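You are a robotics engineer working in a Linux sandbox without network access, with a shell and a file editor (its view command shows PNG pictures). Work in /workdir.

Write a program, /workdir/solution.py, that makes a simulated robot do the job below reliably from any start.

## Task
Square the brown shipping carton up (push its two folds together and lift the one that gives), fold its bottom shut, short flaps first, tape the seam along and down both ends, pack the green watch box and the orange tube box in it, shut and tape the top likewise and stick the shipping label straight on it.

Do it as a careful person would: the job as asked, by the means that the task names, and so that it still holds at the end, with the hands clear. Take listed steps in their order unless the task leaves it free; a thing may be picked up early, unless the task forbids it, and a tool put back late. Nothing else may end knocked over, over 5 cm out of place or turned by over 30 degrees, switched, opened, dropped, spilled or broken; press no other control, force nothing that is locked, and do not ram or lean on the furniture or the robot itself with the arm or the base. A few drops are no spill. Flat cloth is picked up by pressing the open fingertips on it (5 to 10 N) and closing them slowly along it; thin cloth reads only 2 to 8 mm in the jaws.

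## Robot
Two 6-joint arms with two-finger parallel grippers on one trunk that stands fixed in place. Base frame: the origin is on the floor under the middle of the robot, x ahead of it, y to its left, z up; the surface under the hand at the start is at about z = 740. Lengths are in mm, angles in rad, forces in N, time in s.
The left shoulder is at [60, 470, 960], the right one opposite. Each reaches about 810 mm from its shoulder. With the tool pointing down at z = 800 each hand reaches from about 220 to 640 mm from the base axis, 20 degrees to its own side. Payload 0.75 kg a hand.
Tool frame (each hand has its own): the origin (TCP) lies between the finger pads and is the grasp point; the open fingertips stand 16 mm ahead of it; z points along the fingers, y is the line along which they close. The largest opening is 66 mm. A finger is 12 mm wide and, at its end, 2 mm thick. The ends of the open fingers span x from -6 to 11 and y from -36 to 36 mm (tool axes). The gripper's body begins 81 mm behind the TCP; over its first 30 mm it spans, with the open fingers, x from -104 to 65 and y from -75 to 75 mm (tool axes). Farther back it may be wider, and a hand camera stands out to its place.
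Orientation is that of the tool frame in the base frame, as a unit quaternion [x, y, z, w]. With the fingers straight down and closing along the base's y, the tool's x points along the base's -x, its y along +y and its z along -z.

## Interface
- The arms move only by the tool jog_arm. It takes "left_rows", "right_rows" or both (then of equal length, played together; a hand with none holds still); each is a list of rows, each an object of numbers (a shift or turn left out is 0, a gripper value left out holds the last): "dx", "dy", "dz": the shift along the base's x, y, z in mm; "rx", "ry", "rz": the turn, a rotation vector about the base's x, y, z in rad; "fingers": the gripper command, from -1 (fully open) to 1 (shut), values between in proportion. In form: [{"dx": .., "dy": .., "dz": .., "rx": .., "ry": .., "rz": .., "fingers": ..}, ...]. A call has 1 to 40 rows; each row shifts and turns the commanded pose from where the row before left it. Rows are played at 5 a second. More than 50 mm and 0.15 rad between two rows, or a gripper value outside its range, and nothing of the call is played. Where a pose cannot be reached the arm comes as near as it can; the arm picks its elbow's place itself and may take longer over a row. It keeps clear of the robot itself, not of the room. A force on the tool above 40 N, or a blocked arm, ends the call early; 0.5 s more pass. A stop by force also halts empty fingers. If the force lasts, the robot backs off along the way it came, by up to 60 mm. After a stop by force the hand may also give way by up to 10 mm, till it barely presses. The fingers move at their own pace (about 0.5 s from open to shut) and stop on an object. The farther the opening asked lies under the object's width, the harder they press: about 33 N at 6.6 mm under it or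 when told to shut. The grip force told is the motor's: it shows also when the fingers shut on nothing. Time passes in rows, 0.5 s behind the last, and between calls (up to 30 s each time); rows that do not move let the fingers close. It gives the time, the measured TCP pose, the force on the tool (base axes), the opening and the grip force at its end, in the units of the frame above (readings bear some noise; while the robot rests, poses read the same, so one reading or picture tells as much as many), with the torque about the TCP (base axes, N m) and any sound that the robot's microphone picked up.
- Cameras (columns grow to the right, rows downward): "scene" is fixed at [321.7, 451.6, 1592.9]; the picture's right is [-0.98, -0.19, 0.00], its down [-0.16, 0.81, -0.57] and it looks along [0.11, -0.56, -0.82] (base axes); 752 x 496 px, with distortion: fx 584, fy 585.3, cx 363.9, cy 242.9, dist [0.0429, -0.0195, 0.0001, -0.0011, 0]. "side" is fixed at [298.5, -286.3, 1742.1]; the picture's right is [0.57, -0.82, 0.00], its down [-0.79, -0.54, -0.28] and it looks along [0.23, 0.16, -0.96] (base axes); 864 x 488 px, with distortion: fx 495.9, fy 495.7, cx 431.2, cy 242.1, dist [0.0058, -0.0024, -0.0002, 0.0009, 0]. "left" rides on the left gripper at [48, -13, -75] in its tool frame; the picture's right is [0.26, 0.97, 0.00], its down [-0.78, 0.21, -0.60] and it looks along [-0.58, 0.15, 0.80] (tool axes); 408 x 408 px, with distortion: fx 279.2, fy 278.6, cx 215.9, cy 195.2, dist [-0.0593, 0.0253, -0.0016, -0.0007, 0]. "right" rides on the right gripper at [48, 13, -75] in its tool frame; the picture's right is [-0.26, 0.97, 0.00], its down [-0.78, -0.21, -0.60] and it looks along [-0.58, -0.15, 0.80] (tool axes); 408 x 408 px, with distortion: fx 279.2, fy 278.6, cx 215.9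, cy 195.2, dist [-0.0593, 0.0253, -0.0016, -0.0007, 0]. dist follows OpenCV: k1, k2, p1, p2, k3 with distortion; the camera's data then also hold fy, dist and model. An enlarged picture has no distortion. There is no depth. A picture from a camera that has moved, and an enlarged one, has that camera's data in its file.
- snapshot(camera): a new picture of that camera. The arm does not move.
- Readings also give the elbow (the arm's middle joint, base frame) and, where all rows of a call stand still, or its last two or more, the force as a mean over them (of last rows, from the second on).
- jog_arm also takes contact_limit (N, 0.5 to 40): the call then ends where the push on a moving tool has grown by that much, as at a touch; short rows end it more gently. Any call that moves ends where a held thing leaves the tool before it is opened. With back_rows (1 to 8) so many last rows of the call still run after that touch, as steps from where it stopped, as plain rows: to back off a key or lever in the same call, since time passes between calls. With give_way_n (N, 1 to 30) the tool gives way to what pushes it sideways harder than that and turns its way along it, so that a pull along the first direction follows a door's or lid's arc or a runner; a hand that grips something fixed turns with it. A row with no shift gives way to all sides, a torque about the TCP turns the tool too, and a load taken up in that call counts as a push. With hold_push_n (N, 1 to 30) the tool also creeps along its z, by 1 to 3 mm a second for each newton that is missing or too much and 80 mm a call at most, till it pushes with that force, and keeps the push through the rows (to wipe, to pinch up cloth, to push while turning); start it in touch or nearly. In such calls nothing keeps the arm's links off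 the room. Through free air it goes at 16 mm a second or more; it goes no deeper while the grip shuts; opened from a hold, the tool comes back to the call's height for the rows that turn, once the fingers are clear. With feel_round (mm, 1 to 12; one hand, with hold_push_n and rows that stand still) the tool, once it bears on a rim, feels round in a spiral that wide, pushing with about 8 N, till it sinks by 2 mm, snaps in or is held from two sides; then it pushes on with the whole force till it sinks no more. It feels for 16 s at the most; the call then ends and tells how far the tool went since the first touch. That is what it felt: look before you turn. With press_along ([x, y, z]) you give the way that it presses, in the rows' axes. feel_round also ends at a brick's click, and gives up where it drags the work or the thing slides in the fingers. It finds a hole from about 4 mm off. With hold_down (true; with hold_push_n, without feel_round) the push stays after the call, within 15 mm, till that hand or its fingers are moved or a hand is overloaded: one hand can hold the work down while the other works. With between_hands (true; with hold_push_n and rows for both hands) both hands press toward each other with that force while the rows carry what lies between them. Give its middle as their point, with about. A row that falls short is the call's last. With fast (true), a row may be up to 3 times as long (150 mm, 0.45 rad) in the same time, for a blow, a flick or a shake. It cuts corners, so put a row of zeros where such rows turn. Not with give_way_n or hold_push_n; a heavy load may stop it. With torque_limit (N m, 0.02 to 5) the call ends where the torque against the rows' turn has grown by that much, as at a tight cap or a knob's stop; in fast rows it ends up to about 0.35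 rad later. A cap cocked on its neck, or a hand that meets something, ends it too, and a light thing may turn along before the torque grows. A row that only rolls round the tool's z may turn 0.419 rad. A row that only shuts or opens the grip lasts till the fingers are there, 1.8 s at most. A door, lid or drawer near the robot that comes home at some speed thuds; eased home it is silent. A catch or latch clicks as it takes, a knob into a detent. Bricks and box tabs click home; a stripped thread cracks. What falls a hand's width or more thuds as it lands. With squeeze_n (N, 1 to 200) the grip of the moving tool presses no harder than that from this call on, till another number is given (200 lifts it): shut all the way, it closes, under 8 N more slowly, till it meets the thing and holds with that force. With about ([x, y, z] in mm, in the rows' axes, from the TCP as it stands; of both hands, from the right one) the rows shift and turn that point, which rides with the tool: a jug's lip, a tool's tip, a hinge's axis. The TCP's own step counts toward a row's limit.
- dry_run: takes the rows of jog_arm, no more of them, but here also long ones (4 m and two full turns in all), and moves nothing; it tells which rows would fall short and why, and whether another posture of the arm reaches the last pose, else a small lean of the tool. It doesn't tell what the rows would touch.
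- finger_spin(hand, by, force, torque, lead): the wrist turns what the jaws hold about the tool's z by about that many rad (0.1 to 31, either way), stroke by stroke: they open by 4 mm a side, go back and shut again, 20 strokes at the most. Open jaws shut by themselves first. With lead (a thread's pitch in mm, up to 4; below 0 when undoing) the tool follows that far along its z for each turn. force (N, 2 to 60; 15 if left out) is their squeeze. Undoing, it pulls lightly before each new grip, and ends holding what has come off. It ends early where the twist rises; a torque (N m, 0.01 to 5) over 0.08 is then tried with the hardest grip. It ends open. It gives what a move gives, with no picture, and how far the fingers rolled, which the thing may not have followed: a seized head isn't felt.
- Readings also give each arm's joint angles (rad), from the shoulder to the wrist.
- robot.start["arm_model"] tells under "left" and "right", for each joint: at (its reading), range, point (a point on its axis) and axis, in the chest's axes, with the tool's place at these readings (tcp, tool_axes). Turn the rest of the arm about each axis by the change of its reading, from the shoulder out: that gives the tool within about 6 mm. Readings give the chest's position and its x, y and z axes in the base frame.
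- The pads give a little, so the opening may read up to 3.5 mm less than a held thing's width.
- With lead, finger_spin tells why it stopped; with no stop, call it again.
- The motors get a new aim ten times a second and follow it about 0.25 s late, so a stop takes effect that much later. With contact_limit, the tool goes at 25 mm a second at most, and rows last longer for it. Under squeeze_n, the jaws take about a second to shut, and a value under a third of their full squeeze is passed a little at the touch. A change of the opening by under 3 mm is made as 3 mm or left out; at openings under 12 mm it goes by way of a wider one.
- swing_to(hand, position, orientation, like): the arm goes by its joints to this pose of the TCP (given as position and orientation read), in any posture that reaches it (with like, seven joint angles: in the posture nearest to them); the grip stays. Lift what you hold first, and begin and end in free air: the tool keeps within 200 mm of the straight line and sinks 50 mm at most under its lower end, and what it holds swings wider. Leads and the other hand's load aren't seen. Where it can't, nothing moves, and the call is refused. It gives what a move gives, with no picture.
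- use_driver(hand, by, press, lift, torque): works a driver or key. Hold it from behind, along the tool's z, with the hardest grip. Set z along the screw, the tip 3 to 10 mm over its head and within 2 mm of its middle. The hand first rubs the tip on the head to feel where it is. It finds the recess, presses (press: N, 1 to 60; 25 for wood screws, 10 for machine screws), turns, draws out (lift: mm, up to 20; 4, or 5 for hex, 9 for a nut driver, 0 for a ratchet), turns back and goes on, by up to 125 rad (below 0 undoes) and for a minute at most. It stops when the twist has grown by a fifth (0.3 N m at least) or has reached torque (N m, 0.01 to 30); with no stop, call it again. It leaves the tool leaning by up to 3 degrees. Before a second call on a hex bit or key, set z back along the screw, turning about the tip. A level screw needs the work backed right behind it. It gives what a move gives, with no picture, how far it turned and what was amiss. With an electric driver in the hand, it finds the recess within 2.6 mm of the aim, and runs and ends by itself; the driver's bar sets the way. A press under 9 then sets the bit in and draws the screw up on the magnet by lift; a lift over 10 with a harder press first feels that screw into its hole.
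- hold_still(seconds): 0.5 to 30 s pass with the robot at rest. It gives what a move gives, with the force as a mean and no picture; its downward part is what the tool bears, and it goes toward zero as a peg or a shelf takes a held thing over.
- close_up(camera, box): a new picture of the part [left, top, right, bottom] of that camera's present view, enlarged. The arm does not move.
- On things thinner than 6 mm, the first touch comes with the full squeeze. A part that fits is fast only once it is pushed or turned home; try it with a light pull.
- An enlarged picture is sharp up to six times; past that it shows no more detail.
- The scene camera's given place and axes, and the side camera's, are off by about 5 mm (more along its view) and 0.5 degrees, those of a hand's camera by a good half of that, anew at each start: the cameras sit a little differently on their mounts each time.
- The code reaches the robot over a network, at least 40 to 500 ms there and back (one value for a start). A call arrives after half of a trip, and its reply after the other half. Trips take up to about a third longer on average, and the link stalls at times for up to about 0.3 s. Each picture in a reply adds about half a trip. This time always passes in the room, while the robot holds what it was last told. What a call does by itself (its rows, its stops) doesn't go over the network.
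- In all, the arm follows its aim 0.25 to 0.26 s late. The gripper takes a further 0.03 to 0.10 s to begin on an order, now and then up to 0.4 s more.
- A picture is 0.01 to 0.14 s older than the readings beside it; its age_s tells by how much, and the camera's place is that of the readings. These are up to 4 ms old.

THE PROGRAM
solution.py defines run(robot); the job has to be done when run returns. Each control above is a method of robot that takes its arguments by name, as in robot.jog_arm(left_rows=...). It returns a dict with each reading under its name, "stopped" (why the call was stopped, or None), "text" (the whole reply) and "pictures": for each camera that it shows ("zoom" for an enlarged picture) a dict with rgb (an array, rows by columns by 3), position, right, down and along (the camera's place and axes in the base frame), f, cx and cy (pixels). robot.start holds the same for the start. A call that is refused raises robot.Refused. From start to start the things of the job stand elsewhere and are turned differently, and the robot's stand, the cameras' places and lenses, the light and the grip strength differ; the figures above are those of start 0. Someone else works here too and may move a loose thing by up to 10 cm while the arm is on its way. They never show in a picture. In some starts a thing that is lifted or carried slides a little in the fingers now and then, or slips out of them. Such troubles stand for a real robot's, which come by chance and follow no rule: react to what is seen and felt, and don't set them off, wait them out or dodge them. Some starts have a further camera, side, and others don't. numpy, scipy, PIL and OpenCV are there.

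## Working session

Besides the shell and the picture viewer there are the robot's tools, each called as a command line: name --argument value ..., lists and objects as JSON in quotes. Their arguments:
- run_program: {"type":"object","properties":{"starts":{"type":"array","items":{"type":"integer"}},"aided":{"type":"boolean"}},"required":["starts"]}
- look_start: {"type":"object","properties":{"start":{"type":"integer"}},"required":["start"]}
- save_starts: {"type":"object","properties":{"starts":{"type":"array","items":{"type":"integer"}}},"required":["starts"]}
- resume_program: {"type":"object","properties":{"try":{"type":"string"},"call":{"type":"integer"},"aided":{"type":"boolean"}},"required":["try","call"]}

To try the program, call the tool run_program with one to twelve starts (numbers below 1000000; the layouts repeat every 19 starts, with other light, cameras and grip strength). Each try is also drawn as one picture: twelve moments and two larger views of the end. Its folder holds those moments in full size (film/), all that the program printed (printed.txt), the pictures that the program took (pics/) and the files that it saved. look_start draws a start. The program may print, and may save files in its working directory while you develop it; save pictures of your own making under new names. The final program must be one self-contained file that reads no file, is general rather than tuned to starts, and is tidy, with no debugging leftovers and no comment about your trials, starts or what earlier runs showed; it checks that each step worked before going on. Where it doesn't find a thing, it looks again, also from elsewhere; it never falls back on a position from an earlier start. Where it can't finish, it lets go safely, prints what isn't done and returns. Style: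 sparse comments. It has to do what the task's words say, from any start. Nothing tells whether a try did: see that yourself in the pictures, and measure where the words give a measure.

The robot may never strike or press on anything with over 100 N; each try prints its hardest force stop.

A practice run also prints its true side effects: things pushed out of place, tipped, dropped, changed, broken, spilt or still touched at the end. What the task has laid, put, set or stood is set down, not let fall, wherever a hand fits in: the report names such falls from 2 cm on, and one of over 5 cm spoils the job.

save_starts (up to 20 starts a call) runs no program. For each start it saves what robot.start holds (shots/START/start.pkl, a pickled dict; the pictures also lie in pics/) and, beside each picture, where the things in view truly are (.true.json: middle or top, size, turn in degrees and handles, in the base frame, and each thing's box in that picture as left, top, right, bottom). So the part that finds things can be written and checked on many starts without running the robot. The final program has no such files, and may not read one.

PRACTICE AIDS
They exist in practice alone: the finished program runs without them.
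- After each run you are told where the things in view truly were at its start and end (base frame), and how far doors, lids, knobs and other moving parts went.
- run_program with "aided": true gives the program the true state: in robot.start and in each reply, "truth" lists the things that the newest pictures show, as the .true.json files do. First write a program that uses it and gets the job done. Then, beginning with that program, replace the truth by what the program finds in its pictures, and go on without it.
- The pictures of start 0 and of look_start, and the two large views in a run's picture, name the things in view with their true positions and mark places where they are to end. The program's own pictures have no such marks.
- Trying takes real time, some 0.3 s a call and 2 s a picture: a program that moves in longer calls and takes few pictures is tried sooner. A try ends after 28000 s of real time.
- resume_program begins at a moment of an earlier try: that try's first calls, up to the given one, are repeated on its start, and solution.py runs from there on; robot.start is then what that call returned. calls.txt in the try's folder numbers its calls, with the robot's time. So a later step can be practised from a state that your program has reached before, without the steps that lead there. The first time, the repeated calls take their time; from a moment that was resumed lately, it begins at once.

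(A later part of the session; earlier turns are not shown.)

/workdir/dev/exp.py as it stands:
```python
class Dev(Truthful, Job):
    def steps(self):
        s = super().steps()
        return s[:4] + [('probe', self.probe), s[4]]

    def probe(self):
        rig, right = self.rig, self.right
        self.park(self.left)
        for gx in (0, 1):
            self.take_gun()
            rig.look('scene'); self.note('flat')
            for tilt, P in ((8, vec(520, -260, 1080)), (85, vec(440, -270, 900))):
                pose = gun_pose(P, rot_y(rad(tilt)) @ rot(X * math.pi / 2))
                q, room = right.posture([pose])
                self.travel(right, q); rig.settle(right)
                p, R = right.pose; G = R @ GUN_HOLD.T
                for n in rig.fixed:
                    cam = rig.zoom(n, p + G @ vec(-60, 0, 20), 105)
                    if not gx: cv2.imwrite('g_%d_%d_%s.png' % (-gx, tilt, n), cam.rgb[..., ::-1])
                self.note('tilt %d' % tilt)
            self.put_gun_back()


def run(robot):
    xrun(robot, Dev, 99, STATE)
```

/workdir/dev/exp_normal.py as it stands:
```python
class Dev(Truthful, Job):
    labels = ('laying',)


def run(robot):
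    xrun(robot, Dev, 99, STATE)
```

```bash
cd /workdir && cp dev/exp_normal.py dev/exp.py && wc -l src/*.py && cat src/70_tape.py
```

```text
   121 src/00_geometry.py
   321 src/10_motion.py
   136 src/20_body.py
    75 src/25_things.py
   268 src/28_sight.py
   153 src/30_flat.py
   106 src/50_hands.py
   189 src/55_survey.py
   312 src/60_square.py
   144 src/65_shut.py
   173 src/70_tape.py
   240 src/75_pack.py
   100 src/80_label.py
    56 src/85_job.py
    13 src/90_run.py
  2407 total


GUN_GRIP, GUN_HOLD = vec(-47, -18, -8), rot_z(rad(-5)) @ fork(X, 49)  # the handle's end bears sideways on the camera's housing
END, TOP, LEG = LONG / 2 + CARD + 8, CARD + 8, -52  # the way of the roller's axis round the carton


def gun_pose(roller, G):
    return roller + G @ (GUN_GRIP - ROLLER), G @ GUN_HOLD


class Taping(Shutting):
    gun_home, gun_out = None, False

    def rolling(self, x, z, tilt):
        """The hand's pose with the roller's axis at x, z over the seam."""
        return gun_pose(self.carton.at(x, 0, z), self.carton.R @ rot_y(rad(tilt)) @ rot(X * math.pi / 2))

    def wrist_crossing(self):
        """Where on the seam, and at what tilt of the gun, the wrist can pass through straight without rolling."""
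        tried = []
        for x in range(-95, 71, 5):
            for tilt in range(32, 66, 3):
                before, after = (self.right.solve(*self.rolling(x, 12, tilt + s * 8), vec(0.8, 0.3, 1.5, 1, s, 1.5))[0] for s in (1, -1))
                if before[4] > 0.1 and after[4] < -0.1:
                    tried.append((abs(before[3] - after[3]) + abs(before[4] + after[4]), x, tilt, after))
        if not tried:
            raise Trouble('the seam lies badly for the tape gun')
        return min(tried, key=lambda t: t[0])

    def over_gun(self, pose, heights, aside=0):
        """Postures above the gun's handle. The wrist is nearly straight there, so it keeps its bend."""
        right = self.right
        p, R = gun_pose(on_table(pose, ROLLER + vec(0, aside, 29)), rot_z(pose[2]))
        grip = p, rot_z(-aside / 100) @ R
        q, room = max((right.solve(*grip, vec(0, 0.3, 2, 0.5 * s, 0.5 * s, 0)) for s in (-1, 1)), key=lambda t: min(t[1], 0.1))
        if room < 0:
            raise Trouble('the tape gun is out of reach')
        return [right.shifted(q, up * Z) for up in heights]

    def take_gun(self):
        rig, right = self.rig, self.right
        pose = self.find('gun', right, 1, 380)
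        if not self.gun_out and (self.gun_home is None or norm((pose - self.gun_home)[:2]) > 30):
            self.gun_home = pose
        way = self.over_gun(pose, (130, 105, 80, 60, 45, 34, 24, 15, 7, 0), 4)
        self.travel(right, way[0], OPEN)
        self.still_there('gun', 14)
        for part in (way[1:5], way[5:8]):
            rig.play({right: part})
            rig.settle(right)
        rig.play({right: way[8:]})
        if rig.go(right, grip=SHUT, rest=4):
            rig.go(right, grip=SHUT, rest=4)
        if not 17 < right.opening < 27:
            raise Trouble('the tape gun was missed')
        right.take(placed(GUN, -GUN_HOLD.T @ GUN_GRIP, GUN_HOLD.T))
        right.weight = 4.0, GUN_HOLD.T @ (vec(10, 0, 0) - GUN_GRIP)
        right.tip = GUN_HOLD.T @ (ROLLER - GUN_GRIP)
        del self.things['gun']
        self.gun_out = True
        rig.play({right: way[::-1]})
        self.note('gun')

    def roll(self, x, z, tilt, push, steer=Y, press=0 * X, **options):
        """Tells where the roller has got to. The way is trimmed by the hand's lag along the steered axes, and by the gun's play along the pressed one."""
        right, box, aim = self.right, self.carton, vec(x, 0, z)
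        p, R = self.rolling(x, z, tilt)
        for _ in range(3):
            give = self.give
            if self.rig.move({right: [(p + box.R @ (self.trim * steer + give * press), R)]}, loads={right: box.R @ vec(push[0], 0, push[1])}, step=6, turn=0.05, **options):
                raise Trouble('the tape gun was held up')
            at = (right.point - box.p) @ box.R
            self.trim = np.clip(self.trim + 0.7 * (aim - at), -20, 20) * steer
            self.give = np.clip((at - aim) @ press + 3, 0, 30)
            self.note('%d %d %d' % (x, z, tilt))
            if self.give < give + 4:
                break
        return at

    def begin_tape(self):
        """Up the far wall. The tape is heard to come off the roll if it has taken."""
        rig, left, right, box = self.rig, self.left, self.right, self.carton
        self.trim, self.give = np.zeros(3), 0
        self.travel(right, right.solve(*self.rolling(END + 28, LEG - 10, 80), vec(0.8, 0.3, 1.5, 1, 1, 1.5))[0])
        rig.settle(right)
        rig.move({left: [(None, None)]}, loads={left: box.R @ vec(4, 0, -23)})
        self.note('ready')
        self.roll(END, LEG, 80, (-4.5, 0), Y + Z, -X, rest=3)
        rig.sounds.clear()
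        for z in (-36, -20):
            self.roll(END, z, 80, (-4.5, 0), Y + Z, -X)
        if rig.sounds[-1:] == ['rip']:
            return True
        self.leave(right, (20 + self.give) * box.R[:, 0], 35 * box.R[:, 0] + 100 * Z)
        return False

    def finish_tape(self):
        """Round the far edge, along the seam and down the near wall, in the same strip."""
        rig, left, right, box, roll = self.rig, self.left, self.right, self.carton, self.roll
        _, cross, tilt, beyond = self.wrist_crossing()
        rig.sounds.clear()
        wall = roll(END, -5, 80, (-4.5, 0), Y + Z, -X)[0] + 2
        roll(wall + 2, 6, 80, (-6, 0), Y + Z)
        at, up = roll(wall + 1, TOP + 5, 79, (-5, 0), Y + Z), 5
        while at[0] > wall - 17 and up < 28:
            at, up = roll(wall - 8, TOP + up, 77, (-3, 0), Y + 0.7 * Z), up + 4
        roll(wall - 10, TOP, 75, (-3, -8))
        if roll(70, TOP, np.interp(70, (cross, END), (tilt + 8, 72)), (-2, -7), Y, -Z)[0] > 78:
            raise Trouble('the roller caught on the far corner')
        rig.move({left: [(None, None)] + [self.pressing(*spot, up, 35, *self.holding) for spot, up in ((ACROSS, 15), (ASIDE, 15), (ASIDE, 0), (ASIDE, 0))]},
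                 loads={left: [0 * Z, 0 * Z, 0 * Z, 0 * Z, box.R @ vec(-2, 0, -20)]}, step=8, rest=2)
        self.note('aside')
        for x in np.linspace(70, cross, 2 + (70 - cross) // 35)[1:]:
            roll(x, TOP, np.interp(x, (cross, END), (tilt + 8, 72)), (-2, -6), Y, -Z)
        rig.swing(right, right.solve(*self.rolling(cross, TOP - self.give, tilt - 8), beyond)[0])
        self.note('after')
        for x in np.linspace(cross, -100, 2 + (100 + cross) // 35)[1:]:
            roll(x, TOP, min(28, tilt - 10), (-2, -6), Y, -Z)
        roll(-END - 5, TOP, 28, (0, -4))
        for out in (5, 10, 15, 20):
            if roll(-END - out, -6, 28, (0, -2))[2] < -6:
                break
        whole = 'snap' not in rig.sounds and rig.sounds.count('rip') > 3
        rig.sounds.clear()
        for z in (-12, -24, -36):
            roll(-END, z, 28, (7.5, -1), Y, X)
        whole = whole and 'snap' not in rig.sounds and 'rip' in rig.sounds
        x, _, z = roll(-END, LEG, 28, (7.5, -1), Y, X)
        self.note('near leg')
        self.leave(right, -(25 + self.give) * box.R[:, 0] - 4 * Z, -(30 + self.give) * box.R[:, 0] + 100 * Z)
        self.note('taped')
        return whole and x < -90 and z < LEG + 10

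    def put_gun_back(self):
        rig, right = self.rig, self.right
        way = self.over_gun(self.gun_home, (130, 110, 90, 70, 52, 37, 25, 20, 15, 10, 5, 0))
        self.travel(right, way[0])
        rig.play({right: way[1:7]})
        rig.settle(right, within=3)
        right.let_go()
        rig.play({right: way[7:] + way[-1:] * 2})
        self.note('gun down')
        rig.go(right, grip=OPEN, rest=4)
        rig.play({right: way[::-1]})
        self.lay('gun', self.gun_home)
        self.gun_out = False

    def tape_shut(self):
        left, right = self.left, self.right
        for _ in range(3):
            self.bring_carton(self.place, 25)
            if self.carton.lower[LEFT] < 45 and self.carton.upper[LEFT] < 12:
                self.crease(55, {right: LEFT})
                self.see_carton(right)
            self.fold_long_flaps()
            self.hold_seam()
            for _ in range(3):
                self.take_gun()
                begun = self.begin_tape()
                whole = begun and self.finish_tape()
                self.put_gun_back()
                if begun:
                    break
            self.leave(left, 30 * Z, 70 * Z + 40 * Y)
            self.park(left)
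            self.see_carton(right)
            self.taped(whole)
            if whole and self.carton.upper.min() > 80:
                return
        raise Trouble('the tape does not run all along the seam')

    def taped(self, *what):
        pass
```

```bash
cd /workdir && cat src/85_job.py src/50_hands.py src/90_run.py
```

```text
class Job(Labelling):
    def steps(self):
        def shut(end):
            return [('fold the far short flap of the ' + end, lambda: self.fold_short_flap(FAR)),
                    ('fold the near short flap of the ' + end, lambda: self.fold_short_flap(NEAR)),
                    ('fold the long flaps of the %s and tape them' % end, self.tape_shut)]

        return [('find the things', self.survey), ('square the carton', self.square), *shut('bottom'),
                ('turn the carton over', self.turn_over), ('open its top', self.splay),
                ('pack the green box', self.pack_green), ('pack the orange box', self.pack_orange), *shut('top'),
                ('stick the label on', self.label), ('clear the hands', lambda: self.park(self.right))]

    def free(self, arm):
        """Takes a hand off the work. It keeps a box that it carries, and puts the gun back."""
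        if self.carried and self.carried[0] is arm:
            if self.holds(*self.carried[:2]):
                return self.leave(arm, max(0, TABLE + 230 - arm.point[2]) * Z)
            self.carried = None
        if arm.weight[0] and arm.opening > 15:
            self.leave(arm, 60 * Z)
            return self.put_gun_back()
        arm.let_go()
        if arm.point[2] < TABLE + 280:
            grip = {arm: max(OPEN, 1 - (arm.opening + 20) / 33)} if arm.opening > 1 and arm.squeeze > 3 else None
            self.rig.move({arm: [(None, None)]}, grip, {arm: 0 * Z}, rest=2, squeeze_n=200)
            self.leave(arm, 15 * Z - 30 * arm.goal[1][:, 2], 70 * Z - 60 * arm.goal[1][:, 2])

    def recover(self, why):
        for arm in (self.right, self.left):
            self.free(arm)
        empty = [arm for arm in (self.left, self.right) if not len(arm.held)]
        for arm in empty:
            self.park(arm)
        if self.carton:
            self.see_carton(empty[-1])

    def persist(self, step, tries=4):
        for left in reversed(range(tries)):
            try:
                return step()
            except (Trouble, self.rig.robot.Refused) as why:
                self.recover(why)
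                if not left:
                    raise

    def give_up(self):
        """Sets a carried box back where it was taken, and clears the hands."""
        if self.carried:
                self.set_back()
        for act in (self.free, self.park):
            for arm in (self.right, self.left):
                    act(arm)


TIP = vec(0, 0, 16)
WORK = grid((300, 580), (-380, 20), TABLE + 40, 57)
WEDGE = 33  # degrees between a finger's pad and its back


class Hands:
    """Moves that keep clear of the known things."""

    def __init__(self, robot):
        self.rig = Rig(robot)
        self.left, self.right = self.rig.left, self.rig.right
        self.things, self.poses, self.floors, self.grey = {}, {}, {}, {}
        self.rng = np.random.default_rng(0)
        self.carton = self.carried = None
        self.tried = set()

    def around(self, arm, without=(), extra=()):
        parts = [solids()] + [s for name, s in self.things.items() if name not in without] + list(extra)
        if self.carton and 'carton' not in without:
            parts.append(self.carton.panels())
        if 'arm' not in without:
            parts.append(arm_solids(self.other(arm)))
        return np.concatenate(parts)

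    def rate(self, arm, way, things, opening=None, skip=0, enough=20, at_end=solids()):
        """How much room a way leaves, in mm or the like, and the posture to begin it in."""
        q, room = arm.posture(way)
        if room < 0:
            return -100 + room, q
        qs = [q]
        for pose in way[1:]:
            qs.append(arm.solve(*pose, qs[-1])[0])
        return min(enough, 150 * room, clearance(arm, qs, things, opening, skip).min(), clearance(arm, qs[-1:], at_end, np.ravel(opening)[-1])[0]), q

    def best(self, arm, way_for, options, things, **how):
        """The earliest option whose way leaves ample room, else the roomiest: the room, the option, its way and its posture."""
        best, top = None, -1e9
        for i, option in enumerate(options):
            way = way_for(*option)
            room, q = self.rate(arm, way, things, **how)
            score = room - 0.1 * i - 5 * (q[4] < 0) - 0.3 * abs(q - arm.goal_q).sum()
            if score > top:
                best, top = (room, option, way, q), score
            if top >= how.get('enough', 20) - 1 - 0.1 * i:
                break
        return best

    def choose(self, arm, way_for, options, things, least=2, **how):
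        best = self.best(arm, way_for, options, things, **how)
        self.chosen(arm, way_for, best)
        if best[0] < least:
            raise Trouble('the %s hand has no room' % arm.name)
        return best[1:]

    def chosen(self, arm, way_for, best):
        pass

    def other(self, arm):
        return self.left if arm is self.right else self.right

    def travel(self, arm, q, grip=None):
        for _ in range(3):
            opening, things = arm.opening if grip is None else max(arm.opening, 33 * (1 - grip)), self.around(arm)
            way = next(filter(None, (find_way(arm, arm.goal_q, q, things, opening, margin) for margin in (28, 18, 10))), None)
            if way is None:
                raise Trouble('no free way for the %s hand' % arm.name)
            why = self.rig.sweep(arm, way, grip)
            if not why and abs(arm.q - q).max() < 0.2:
                return
            if why and why != 'out of reach':
                break
        raise Trouble('the %s hand was held up (%s)' % (arm.name, why))

    def hold(self, arm, parts):
        p, R = arm.pose
        arm.take(placed(parts, -R.T @ p, R.T))

    def leave(self, arm, *shifts, grip=None, step=15):
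        """Takes the load off and draws the hand away, nearer to its shoulder where it would be out of reach."""
        p, R = arm.goal
        way, home = [], unit((arm.shoulder - p) * (1, 1, 0))
        for d in shifts:
            way.append(next(((p + d + k * home, R) for k in range(0, 60, 4) if arm.solve(p + d + k * home, R)[1] > 0.005), (p, R)))
        self.rig.move({arm: way}, None if grip is None else {arm: grip}, {arm: 0 * Z}, step=step)

    def share(self, name, points, postures={}):
        """How many of the points a camera would see."""
        rig = self.rig
        if name in HANDS:
            arm = rig.arms[name]
            cam = arm.lens.at(*arm.camera(postures.get(arm, arm.q)))
        else:
            cam = rig.corrected(name, rig.fixed[name])
        parts = np.concatenate([in_sight(arm, cam, postures.get(arm, arm.q)) for arm in rig.arms.values()])
        return np.mean(cam.inside(cam.project(points), 5) & ~hidden(cam.pos, points, parts))

    def park(self, arm, grip=None):
        """Out of the other arm's way and of the fixed cameras' sight."""
        postures = [arm.solve(vec(x, y * arm.side, z), fork(X, 90), vec(0, 0, 1.5, 0, 1.5, 0))[0]
                    for x, y, z in ((300, 380, 1080), (260, 300, 1120), (300, 560, 1080), (240, 700, 1100))]
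        worth = [sum(self.share(name, WORK, {arm: q}) for name in self.rig.fixed) - 0.04 * i for i, q in enumerate(postures)]
        q = postures[np.argmax(worth)]
        if abs(q - arm.goal_q).max() > 0.01:
            self.travel(arm, q, grip)


def run(robot):
    job = Job(robot)
    steps = job.steps()
    for i, (_, step) in enumerate(steps):
        try:
            job.persist(step)
        except Exception as why:
            job.give_up()
            print('Stopped: %s. Not done: %s.' % (why, '; '.join(name for name, _ in steps[i:])))
            return
    print('The carton is packed, taped and labelled.')
```

```bash
cd /workdir && cat src/00_geometry.py src/10_motion.py
```

```text
import contextlib
import copy
import functools
import math
import re
import numpy as np
import cv2
from scipy.ndimage import map_coordinates
from scipy.optimize import least_squares
from scipy.sparse.csgraph import dijkstra
from scipy.spatial.transform import Rotation

TABLE = 740.0
X, Y, Z = np.eye(3)
HANDS = ('left', 'right')
OPEN, SHUT = -1.0, 1.0
rad = math.radians


class Trouble(Exception):
    pass


def vec(*a):
    return np.array(a, float)


def norm(v):
    return float(np.linalg.norm(v))


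def unit(v):
    return np.asarray(v, float) / norm(v)


def rot(v):
    return cv2.Rodrigues(np.asarray(v, float))[0]


def unrot(R):
    return Rotation.from_matrix(R).as_rotvec()


def rot_y(a):
    c, s = math.cos(a), math.sin(a)
    return np.array([[c, 0, s], [0, 1, 0], [-s, 0, c]])


def rot_z(a):
    c, s = math.cos(a), math.sin(a)
    return np.array([[c, -s, 0], [s, c, 0], [0, 0, 1]])


def wrap(a):
    return (a + math.pi) % (2 * math.pi) - math.pi


def frame(z, y):
    """Tool axes with the fingers along z, closing as nearly along y as they can."""
    z = unit(z)
    y = unit(np.asarray(y, float) - z * np.dot(y, z))
    return np.column_stack([np.cross(y, z), y, z])


def pointing(d, pitch):
    return unit(d) * math.cos(rad(pitch)) - Z * math.sin(rad(pitch))


def chisel(d, pitch, flip=1):
    """Tool axes that point along d, pitch degrees down, with one finger above the other."""
    return frame(pointing(d, pitch), flip * pointing(d, pitch - 90))


def fork(d, pitch, flip=1):
    """Likewise with the fingers side by side; unflipped, the hand's camera is underneath."""
    return frame(pointing(d, pitch), flip * np.cross(Z, unit(d)))


def with_point(tip, P, R):
    """The pose that has this point of the tool at P."""
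    return P - R @ tip, R


class Camera:
    def __init__(self, pic):
        self.rgb = pic.get('rgb')
        self.pos = np.array(pic['position'], float)
        u, _, v = np.linalg.svd(np.column_stack([pic['right'], pic['down'], pic['along']]))
        self.R = u @ v
        self.K = np.array([[pic['f'], 0, pic['cx']], [0, pic.get('fy', pic['f']), pic['cy']], [0, 0, 1.0]])
        self.dist = np.array(pic.get('dist', np.zeros(5)), float)

    def at(self, pos, R):
        c = Camera.__new__(Camera)
        c.__dict__.update(self.__dict__, pos=pos, R=R)
        return c

    def project(self, P):
        c = (np.asarray(P, float) - self.pos) @ self.R
        z = np.maximum(c[..., 2], 1e-3)
        x, y = np.clip(c[..., 0] / z, -3, 3), np.clip(c[..., 1] / z, -3, 3)
        k1, k2, p1, p2, k3 = self.dist
        r2 = np.minimum(x * x + y * y, 1.5)
        s = 1 + r2 * (k1 + r2 * (k2 + r2 * k3))
        u = x * s + 2 * p1 * x * y + p2 * (r2 + 2 * x * x)
        v = y * s + p1 * (r2 + 2 * y * y) + 2 * p2 * x * y
        return np.stack([u * self.K[0, 0] + self.K[0, 2], v * self.K[1, 1] + self.K[1, 2]], -1)

    def rays(self, uv):
        uv = np.asarray(uv, float)
        n = cv2.undistortPoints(uv.reshape(-1, 1, 2), self.K, self.dist).reshape(-1, 2)
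        d = np.c_[n, np.ones(len(n))] @ self.R.T
        return (d / np.linalg.norm(d, axis=1, keepdims=True)).reshape(uv.shape[:-1] + (3,))

    def on_level(self, uv, z):
        d = self.rays(uv)
        return self.pos + d * ((z - self.pos[2]) / d[..., 2])[..., None]

    def inside(self, uv, margin=0):
        h, w = self.rgb.shape[:2]
        return (uv.min(-1) >= margin) & (uv[..., 0] <= w - 1 - margin) & (uv[..., 1] <= h - 1 - margin)


class Arm:
    """One arm. Poses are true ones: the readings corrected by err, which the cameras find."""
    UPPER, FORE, HAND = vec(59.55, 0, 300), 300.0, 199.8
    LOW = vec(-3.05, -1.81, 0.035, -3.05, -1.83, -3.05)
    HIGH = vec(3.05, 1.22, 3.10, 3.05, 2.19, 3.05)
    STIFF = vec(80, 480, 400, 65, 85, 15) * 1000  # N mm a rad
    FRICTION = vec(1.7, 10.5, 5, 2.7, 3.3, 2) / 1000

    def __init__(self, name, start):
        self.name = name
        self.side = side = 1 if name == 'left' else -1
        self.shoulder = np.array(start['chest position']) + vec(60, 470 * side, 0)
        self.sign = vec(-side, 1, 1, -side, 1, -side)
        self.err = np.zeros(17)  # joint offsets, base shift, base tilt, camera shift, camera turn
        self.slack = np.zeros(6)
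        self.tip = np.zeros(3)  # the point of the tool that presses
        self.let_go()
        self.read(start)
        self.resync()
        if name in start.get('pictures', {}):
            self.lens = Camera(start['pictures'][name])
            p, R = self.chain(self.q)[:2]
            self.mount = R.T @ (self.lens.pos - p), R.T @ self.lens.R

    def read(self, reply):
        n = self.name
        q = np.array(reply[n + '_joint angles'])[[0, 1, 3, 4, 5, 6]]
        self.q = self.joints(np.array(reply[n + '_position']), Rotation.from_quat(reply[n + '_orientation']).as_matrix(), q)[0]
        if abs(self.q - q).max() > 0.02:
            self.q = q
        self.force = np.array(reply[n + '_force'])
        self.opening, self.squeeze = reply[n + '_opening'], reply[n + '_grip_force']

    def take(self, parts):
        """From now on the hand carries these solids, given in its own frame."""
        self.held, self.width = parts, self.opening

    def let_go(self):
        self.held, self.width = solids(), 0.0
        self.weight = 0.0, np.zeros(3)  # of what it holds, and where that bears

    def resync(self):
        self.bias = np.zeros(6)
        self.aim = self.chain(self.q + self.sag(self.q) + self.FRICTION * self.slack)[:2]
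        self.goal_q, self.load = self.q.copy(), np.zeros(3)

    def chain(self, q):
        a = q * self.sign
        R = rot_z(a[0]) @ rot_y(a[1])
        elbow = self.shoulder + R @ self.UPPER
        R = R @ rot_y(a[2])
        wrist = elbow + R[:, 2] * self.FORE
        R = R @ rot_z(a[3]) @ rot_y(a[4]) @ rot_z(a[5])
        return wrist + R[:, 2] * self.HAND, R, elbow, wrist

    def sag(self, q):
        p, R, elbow, wrist = self.chain(q)
        out = rot_z(q[0] * self.sign[0])[:, 0]
        hand = p + R @ vec(-15, 0, -100) - wrist
        moment = np.cross(hand, -Z) @ unit(wrist - elbow) * self.sign[3]
        return vec(0, -4 - 0.029 * (wrist - self.shoulder) @ out,
                   5.7 - 0.047 * (wrist - elbow) @ out - 0.033 * hand @ out, -0.067 * moment, 0, 0) / 1000

    def jacobian(self, q, tip):
        points = [p + R @ tip for p, R, _, _ in map(self.chain, q + np.vstack([np.zeros(6), 1e-4 * np.eye(6)]))]
        return (np.array(points[1:]) - points[0]).T / 1e-4

    def joints(self, p, R, near):
        """Joint angles for a pose, nearest to near, and the room left to their limits (rad)."""
        d = p - R[:, 2] * self.HAND - self.shoulder
        upper, slant = norm(self.UPPER), math.atan2(self.UPPER[0], self.UPPER[2])
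        c = (d @ d - upper ** 2 - self.FORE ** 2) / (2 * upper * self.FORE)
        bend = math.acos(min(1, max(-1, c)))
        a0 = math.atan2(d[1], d[0])
        a1 = math.atan2(math.hypot(d[0], d[1]), d[2]) - slant
        a1 -= math.atan2(self.FORE * math.sin(bend), upper + self.FORE * math.cos(bend))
        M = (rot_z(a0) @ rot_y(a1 + bend + slant)).T @ R
        both = [self.sign * vec(a0, a1, bend + slant, math.atan2(s * M[1, 2], s * M[0, 2]),
                                s * math.acos(min(1, max(-1, M[2, 2]))), math.atan2(s * M[2, 1], -s * M[2, 0]))
                for s in (1, -1)]
        q = min((near + wrap(q - near) for q in both), key=lambda q: abs(q - near).sum() + 2 * (q[4] * near[4] < 0))
        return q, min((q - self.LOW).min(), (self.HIGH - q).min(), 2 * (1 - c))

    def place(self, q, err=None):
        e = self.err if err is None else err
        p, R = self.chain(q + e[:6])[:2]
        B = rot([e[9], e[10], 0])
        return B @ (p - self.shoulder) + self.shoulder + e[6:9], B @ R

    def solve(self, p, R, near=None):
        e = self.err
        B = rot([e[9], e[10], 0]).T
        near = self.goal_q if near is None else near
        q, room = self.joints(B @ (p - self.shoulder - e[6:9]) + self.shoulder, B @ R, near + e[:6])
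        q = q - e[:6]
        return q, min(room, (q - self.LOW).min(), (self.HIGH - q).min())

    def shifted(self, q, d):
        """The posture with the TCP shifted by d and the wrist's joints as they are."""
        q, p = q.copy(), self.place(q)[0] + d
        for _ in range(6):
            q[:3] += np.linalg.solve(self.jacobian(q, 0 * Z)[:, :3], p - self.place(q)[0])
        return q

    def trace(self, poses, q):
        """Follows the poses from posture q: the least room to a limit or to a straight wrist (rad), and the last posture."""
        least = 1.0
        for (p0, R0), (p1, R1) in zip(poses[:1] + poses, poses):
            r = unrot(R1 @ R0.T)
            n = math.ceil(max(norm(p1 - p0) / 60, norm(r) / 0.25, 0.5))
            for t in np.arange(1, n + 1) / n:
                q, room = self.solve(p0 + t * (p1 - p0), rot(t * r) @ R0, q)
                least = min(least, room, abs(q[4] + self.err[4]) - 0.25, abs(q[4]) - 0.2)
        return least, q

    def postures(self, poses):
        """The two postures in which these poses can be begun, each with its room."""
        q = self.solve(*poses[0], vec(0, 0.3, 1.3, 0, 1.2, 0))[0]
        other = self.solve(*poses[0], np.r_[q[:3], wrap(q[3] + math.pi), -q[4], wrap(q[5] + math.pi)])[0]
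        return [(q, self.trace(poses, q)[0]) for q in (q, other)]

    def posture(self, poses):
        return max(self.postures(poses), key=lambda t: min(t[1], 0.12) - 0.04 * (t[0][4] < 0))

    def camera(self, q, err=None):
        e = self.err if err is None else err
        p, R = self.place(q, e)
        return p + R @ (self.mount[0] + e[11:14]), R @ rot(e[14:17]) @ self.mount[1]

    @property
    def pose(self):
        return self.place(self.q)

    @property
    def goal(self):
        return self.place(self.goal_q)

    @property
    def point(self):
        return self.pose[0] + self.pose[1] @ self.tip

    @property
    def lag(self):
        return self.goal[0] + self.goal[1] @ self.tip - self.point

    def more(self, axes=np.eye(3), most=20):
        """The load that would make up the tip's present lag along these axes."""
        A = np.atleast_2d(axes)
        J = self.jacobian(self.q, self.tip)
        f = self.load + A.T @ A @ np.linalg.inv(J / self.STIFF @ J.T + 0.2 * np.eye(3)) @ A.T @ A @ self.lag
        along = A.T @ A @ f
        return f - along * max(0, 1 - most / max(norm(along), 1e-6))

    def lead(self, q, load):
        strain = sum(f @ self.jacobian(q, at) for f, at in ((load, self.tip), (self.weight[0] * Z, self.weight[1])) if f.any()) / self.STIFF
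        return self.sag(q) + self.FRICTION * self.slack + strain

    def row(self, q, load):
        """The jog row that brings the joints to q, with their sag and friction made up for."""
        self.slack = np.clip(self.slack + (q - self.goal_q) / 0.002, -1, 1)
        self.bias *= math.exp(-abs(q - self.goal_q).max() / 0.5)
        p, R = self.chain(q + self.lead(q, load) + self.bias)[:2]
        d, r = p - self.aim[0], unrot(R @ self.aim[1].T)
        k = min(1, 49 / max(norm(d), 1), 0.147 / max(norm(r), 0.01))
        self.aim = self.aim[0] + k * d, rot(k * r) @ self.aim[1]
        self.goal_q, self.load = q, load
        return dict(zip(('dx', 'dy', 'dz', 'rx', 'ry', 'rz'), map(float, k * np.r_[d, r])))


class Rig:
    def __init__(self, robot):
        self.robot = robot
        self.arms = {h: Arm(h, robot.start) for h in HANDS}
        self.left, self.right = self.arms['left'], self.arms['right']
        self.fixed = {n: Camera(p) for n, p in robot.start.get('pictures', {}).items() if n not in HANDS}
        self.fixed_err = {n: np.zeros(6) for n in self.fixed}
        self.sounds = []

    def heard(self, reply):
        self.sounds += [word for line in reply.get('text', '').split('\n') if line.startswith('heard') for word in re.findall('rip|snap', line)]
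        if 'left_position' in reply:
            for arm in self.arms.values():
                arm.read(reply)
        return reply

    def play(self, joints, grips=None, loads=None, ramp=3, **options):
        """joints: arm -> joint angles row by row; grips: arm -> gripper value; loads: arm -> force to press with."""
        n = max(map(len, joints.values()))
        share = np.minimum(1, np.arange(1, n + 1) / min(n, ramp))[:, None]
        loads = {arm: (loads or {}).get(arm, arm.load) for arm in joints}
        loads = {arm: f if np.ndim(f) == 2 else arm.load + share * (f - arm.load) for arm, f in loads.items()}
        for first in range(0, n, 40):
            rows = {}
            for arm, qs in joints.items():
                grip = np.broadcast_to((grips or {}).get(arm, np.nan), n)
                rows[arm.name + '_rows'] = [
                    dict(arm.row(qs[min(i, len(qs) - 1)], loads[arm][i]), **({} if np.isnan(grip[i]) else {'fingers': float(grip[i])}))
                    for i in range(first, min(n, first + 40))]
            reply = self.heard(self.robot.jog_arm(**rows, **options))
            why = reply['stopped'] or ('out of reach' if 'out of reach' in reply['text'] else None)
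            if why:
                for arm in self.arms.values():
                    if arm in joints or 'now the measured' in why:
                        arm.resync()
            self.check_loads()
            if why:
                return why
        return None

    def check_loads(self):
        for arm in self.arms.values():
            if arm.opening < 0.4 * arm.width - 0.3:
                arm.let_go()
                raise Trouble('something slipped out of the %s hand' % arm.name)

    def move(self, ways, grips=None, loads=None, step=30, turn=0.1, rest=0, **options):
        """ways: arm -> poses (p, R), joined by straight lines; the arms' lists run in step. A load is one force, or one a pose."""
        at, ends = {arm: arm.goal for arm in ways}, [0]
        joints = {arm: [arm.goal_q] for arm in ways}
        for i in range(max(map(len, ways.values()))):
            legs = {}
            for arm, way in ways.items():
                p, R = (old if new is None else new for old, new in zip(at[arm], way[min(i, len(way) - 1)]))
                legs[arm] = at[arm], p - at[arm][0], unrot(R @ at[arm][1].T)
                at[arm] = np.asarray(p, float), R
            n = max(math.ceil(max(norm(d) / step, norm(r) / turn, 0.01) - 1e-6) for _, d, r in legs.values())
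            for arm, ((p, R), d, r) in legs.items():
                for t in np.arange(1, n + 1) / n:
                    q, room = arm.solve(p + t * d, rot(t * r) @ R, joints[arm][-1])
                    if room < 0:
                        raise Trouble('the %s hand cannot reach %s' % (arm.name, np.round(p + t * d)))
                    joints[arm].append(q)
            ends.append(ends[-1] + n)
        rows = np.arange(1, ends[-1] + rest + 1)
        loads = {arm: f if np.ndim(f) == 1 else np.column_stack([np.interp(rows, ends, c) for c in np.vstack([arm.load, f]).T])
                 for arm, f in (loads or {}).items()}
        return self.play({arm: qs[1:] + qs[-1:] * rest for arm, qs in joints.items()}, grips, loads, **options)

    def go(self, arm, p=None, R=None, grip=None, **options):
        return self.move({arm: [(p, R)]}, None if grip is None else {arm: grip}, **options)

    def shift(self, arm, d, **options):
        return self.go(arm, arm.goal[0] + d, **options)

    def sweep(self, arm, way, grip=None):
        """way: joint angles, joined by straight lines in joint space."""
        grips, joints, q0 = None if grip is None else {arm: grip}, [], arm.goal_q

        def towards(a, b):
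            fine = [arm.chain(a + (b - a) * t)[:2] for t in np.linspace(0, 1, 9)]
            n = max(max(norm(v[0] - u[0]) / 38, norm(unrot(v[1] @ u[1].T)) / 0.125) for u, v in zip(fine, fine[1:]))
            n = max(1, math.ceil(max(8 * n, abs(b - a).max() / 0.2)))
            return [a + (b - a) * t for t in np.arange(1, n + 1) / n]

        for q1 in way:
            if q0[4] * q1[4] < 0:
                straight = q0 + (q1 - q0) * q0[4] / (q0[4] - q1[4])
                bent = vec(0, 0, 0, 0, math.copysign(0.28, q0[4]), 0)
                why = self.play({arm: joints + towards(q0, straight + bent)}, grips) or self.swing(arm, straight - bent)
                if why:
                    return why
                joints, q0 = [], straight - bent
            joints += towards(q0, q1)
            q0 = q1
        return self.play({arm: joints}, grips)

    def swing(self, arm, q):
        """Goes to q by the joints: the only way through the straight wrist."""
        arm.slack = np.clip(arm.slack + (q - arm.goal_q) / 0.002, -1, 1)
        aimed = q + arm.lead(q, arm.load) + arm.bias
        p, R = arm.chain(aimed)[:2]
        try:
            reply = self.heard(self.robot.swing_to(hand=arm.name, position=p.tolist(), orientation=Rotation.from_matrix(R).as_quat().tolist(),
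                                                   like=np.insert(aimed, 2, 0).tolist()))
        except self.robot.Refused as why:
            raise Trouble('the %s wrist cannot swing over (%s)' % (arm.name, why))
        arm.aim, arm.goal_q = (p, R), q
        if reply['stopped']:
            arm.resync()
        self.check_loads()
        return reply['stopped']

    def settle(self, *arms, within=1.2, tries=3):
        """In free air: close in on the goal."""
        for _ in range(tries):
            off = [a for a in arms if norm(a.pose[0] - a.goal[0]) > within]
            if not off:
                break
            goals = {a: [a.goal_q] for a in off}
            for a in off:
                aimed = a.joints(*a.aim, a.q)[0]
                a.bias = aimed - a.q - a.lead(a.q, a.load)
                a.goal_q = a.q.copy()
            self.play(goals)

    def look(self, name):
        """A picture, with its camera at the true place."""
        cam = Camera(self.heard(self.robot.snapshot(camera=name))['pictures'][name])
        if name in HANDS:
            arm = self.arms[name]
            R = cam.R @ arm.mount[1].T
            cam.q = arm.joints(cam.pos - R @ arm.mount[0], R, arm.q)[0]
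            return cam.at(*arm.camera(cam.q))
        return self.corrected(name, cam)

    def corrected(self, name, cam, err=None):
        e, given = self.fixed_err[name] if err is None else err, getattr(cam, 'given', cam)
        cam = cam.at(given.pos + e[:3], rot(e[3:]) @ given.R)
        cam.given = given
        return cam

    def zoom(self, name, P, half):
        """An enlarged picture from a fixed camera of half mm around P."""
        cam = self.corrected(name, self.fixed[name])
        h, w = cam.rgb.shape[:2]
        s = min(half * cam.K[0, 0] / norm(P - cam.pos), h / 2)
        u, v = np.clip(cam.project(P), s, (w - s, h - s))
        box = [int(u - s), int(v - s), int(u + s), int(v + s)]
        return self.corrected(name, Camera(self.heard(self.robot.close_up(camera=name, box=box))['pictures']['zoom']))
```

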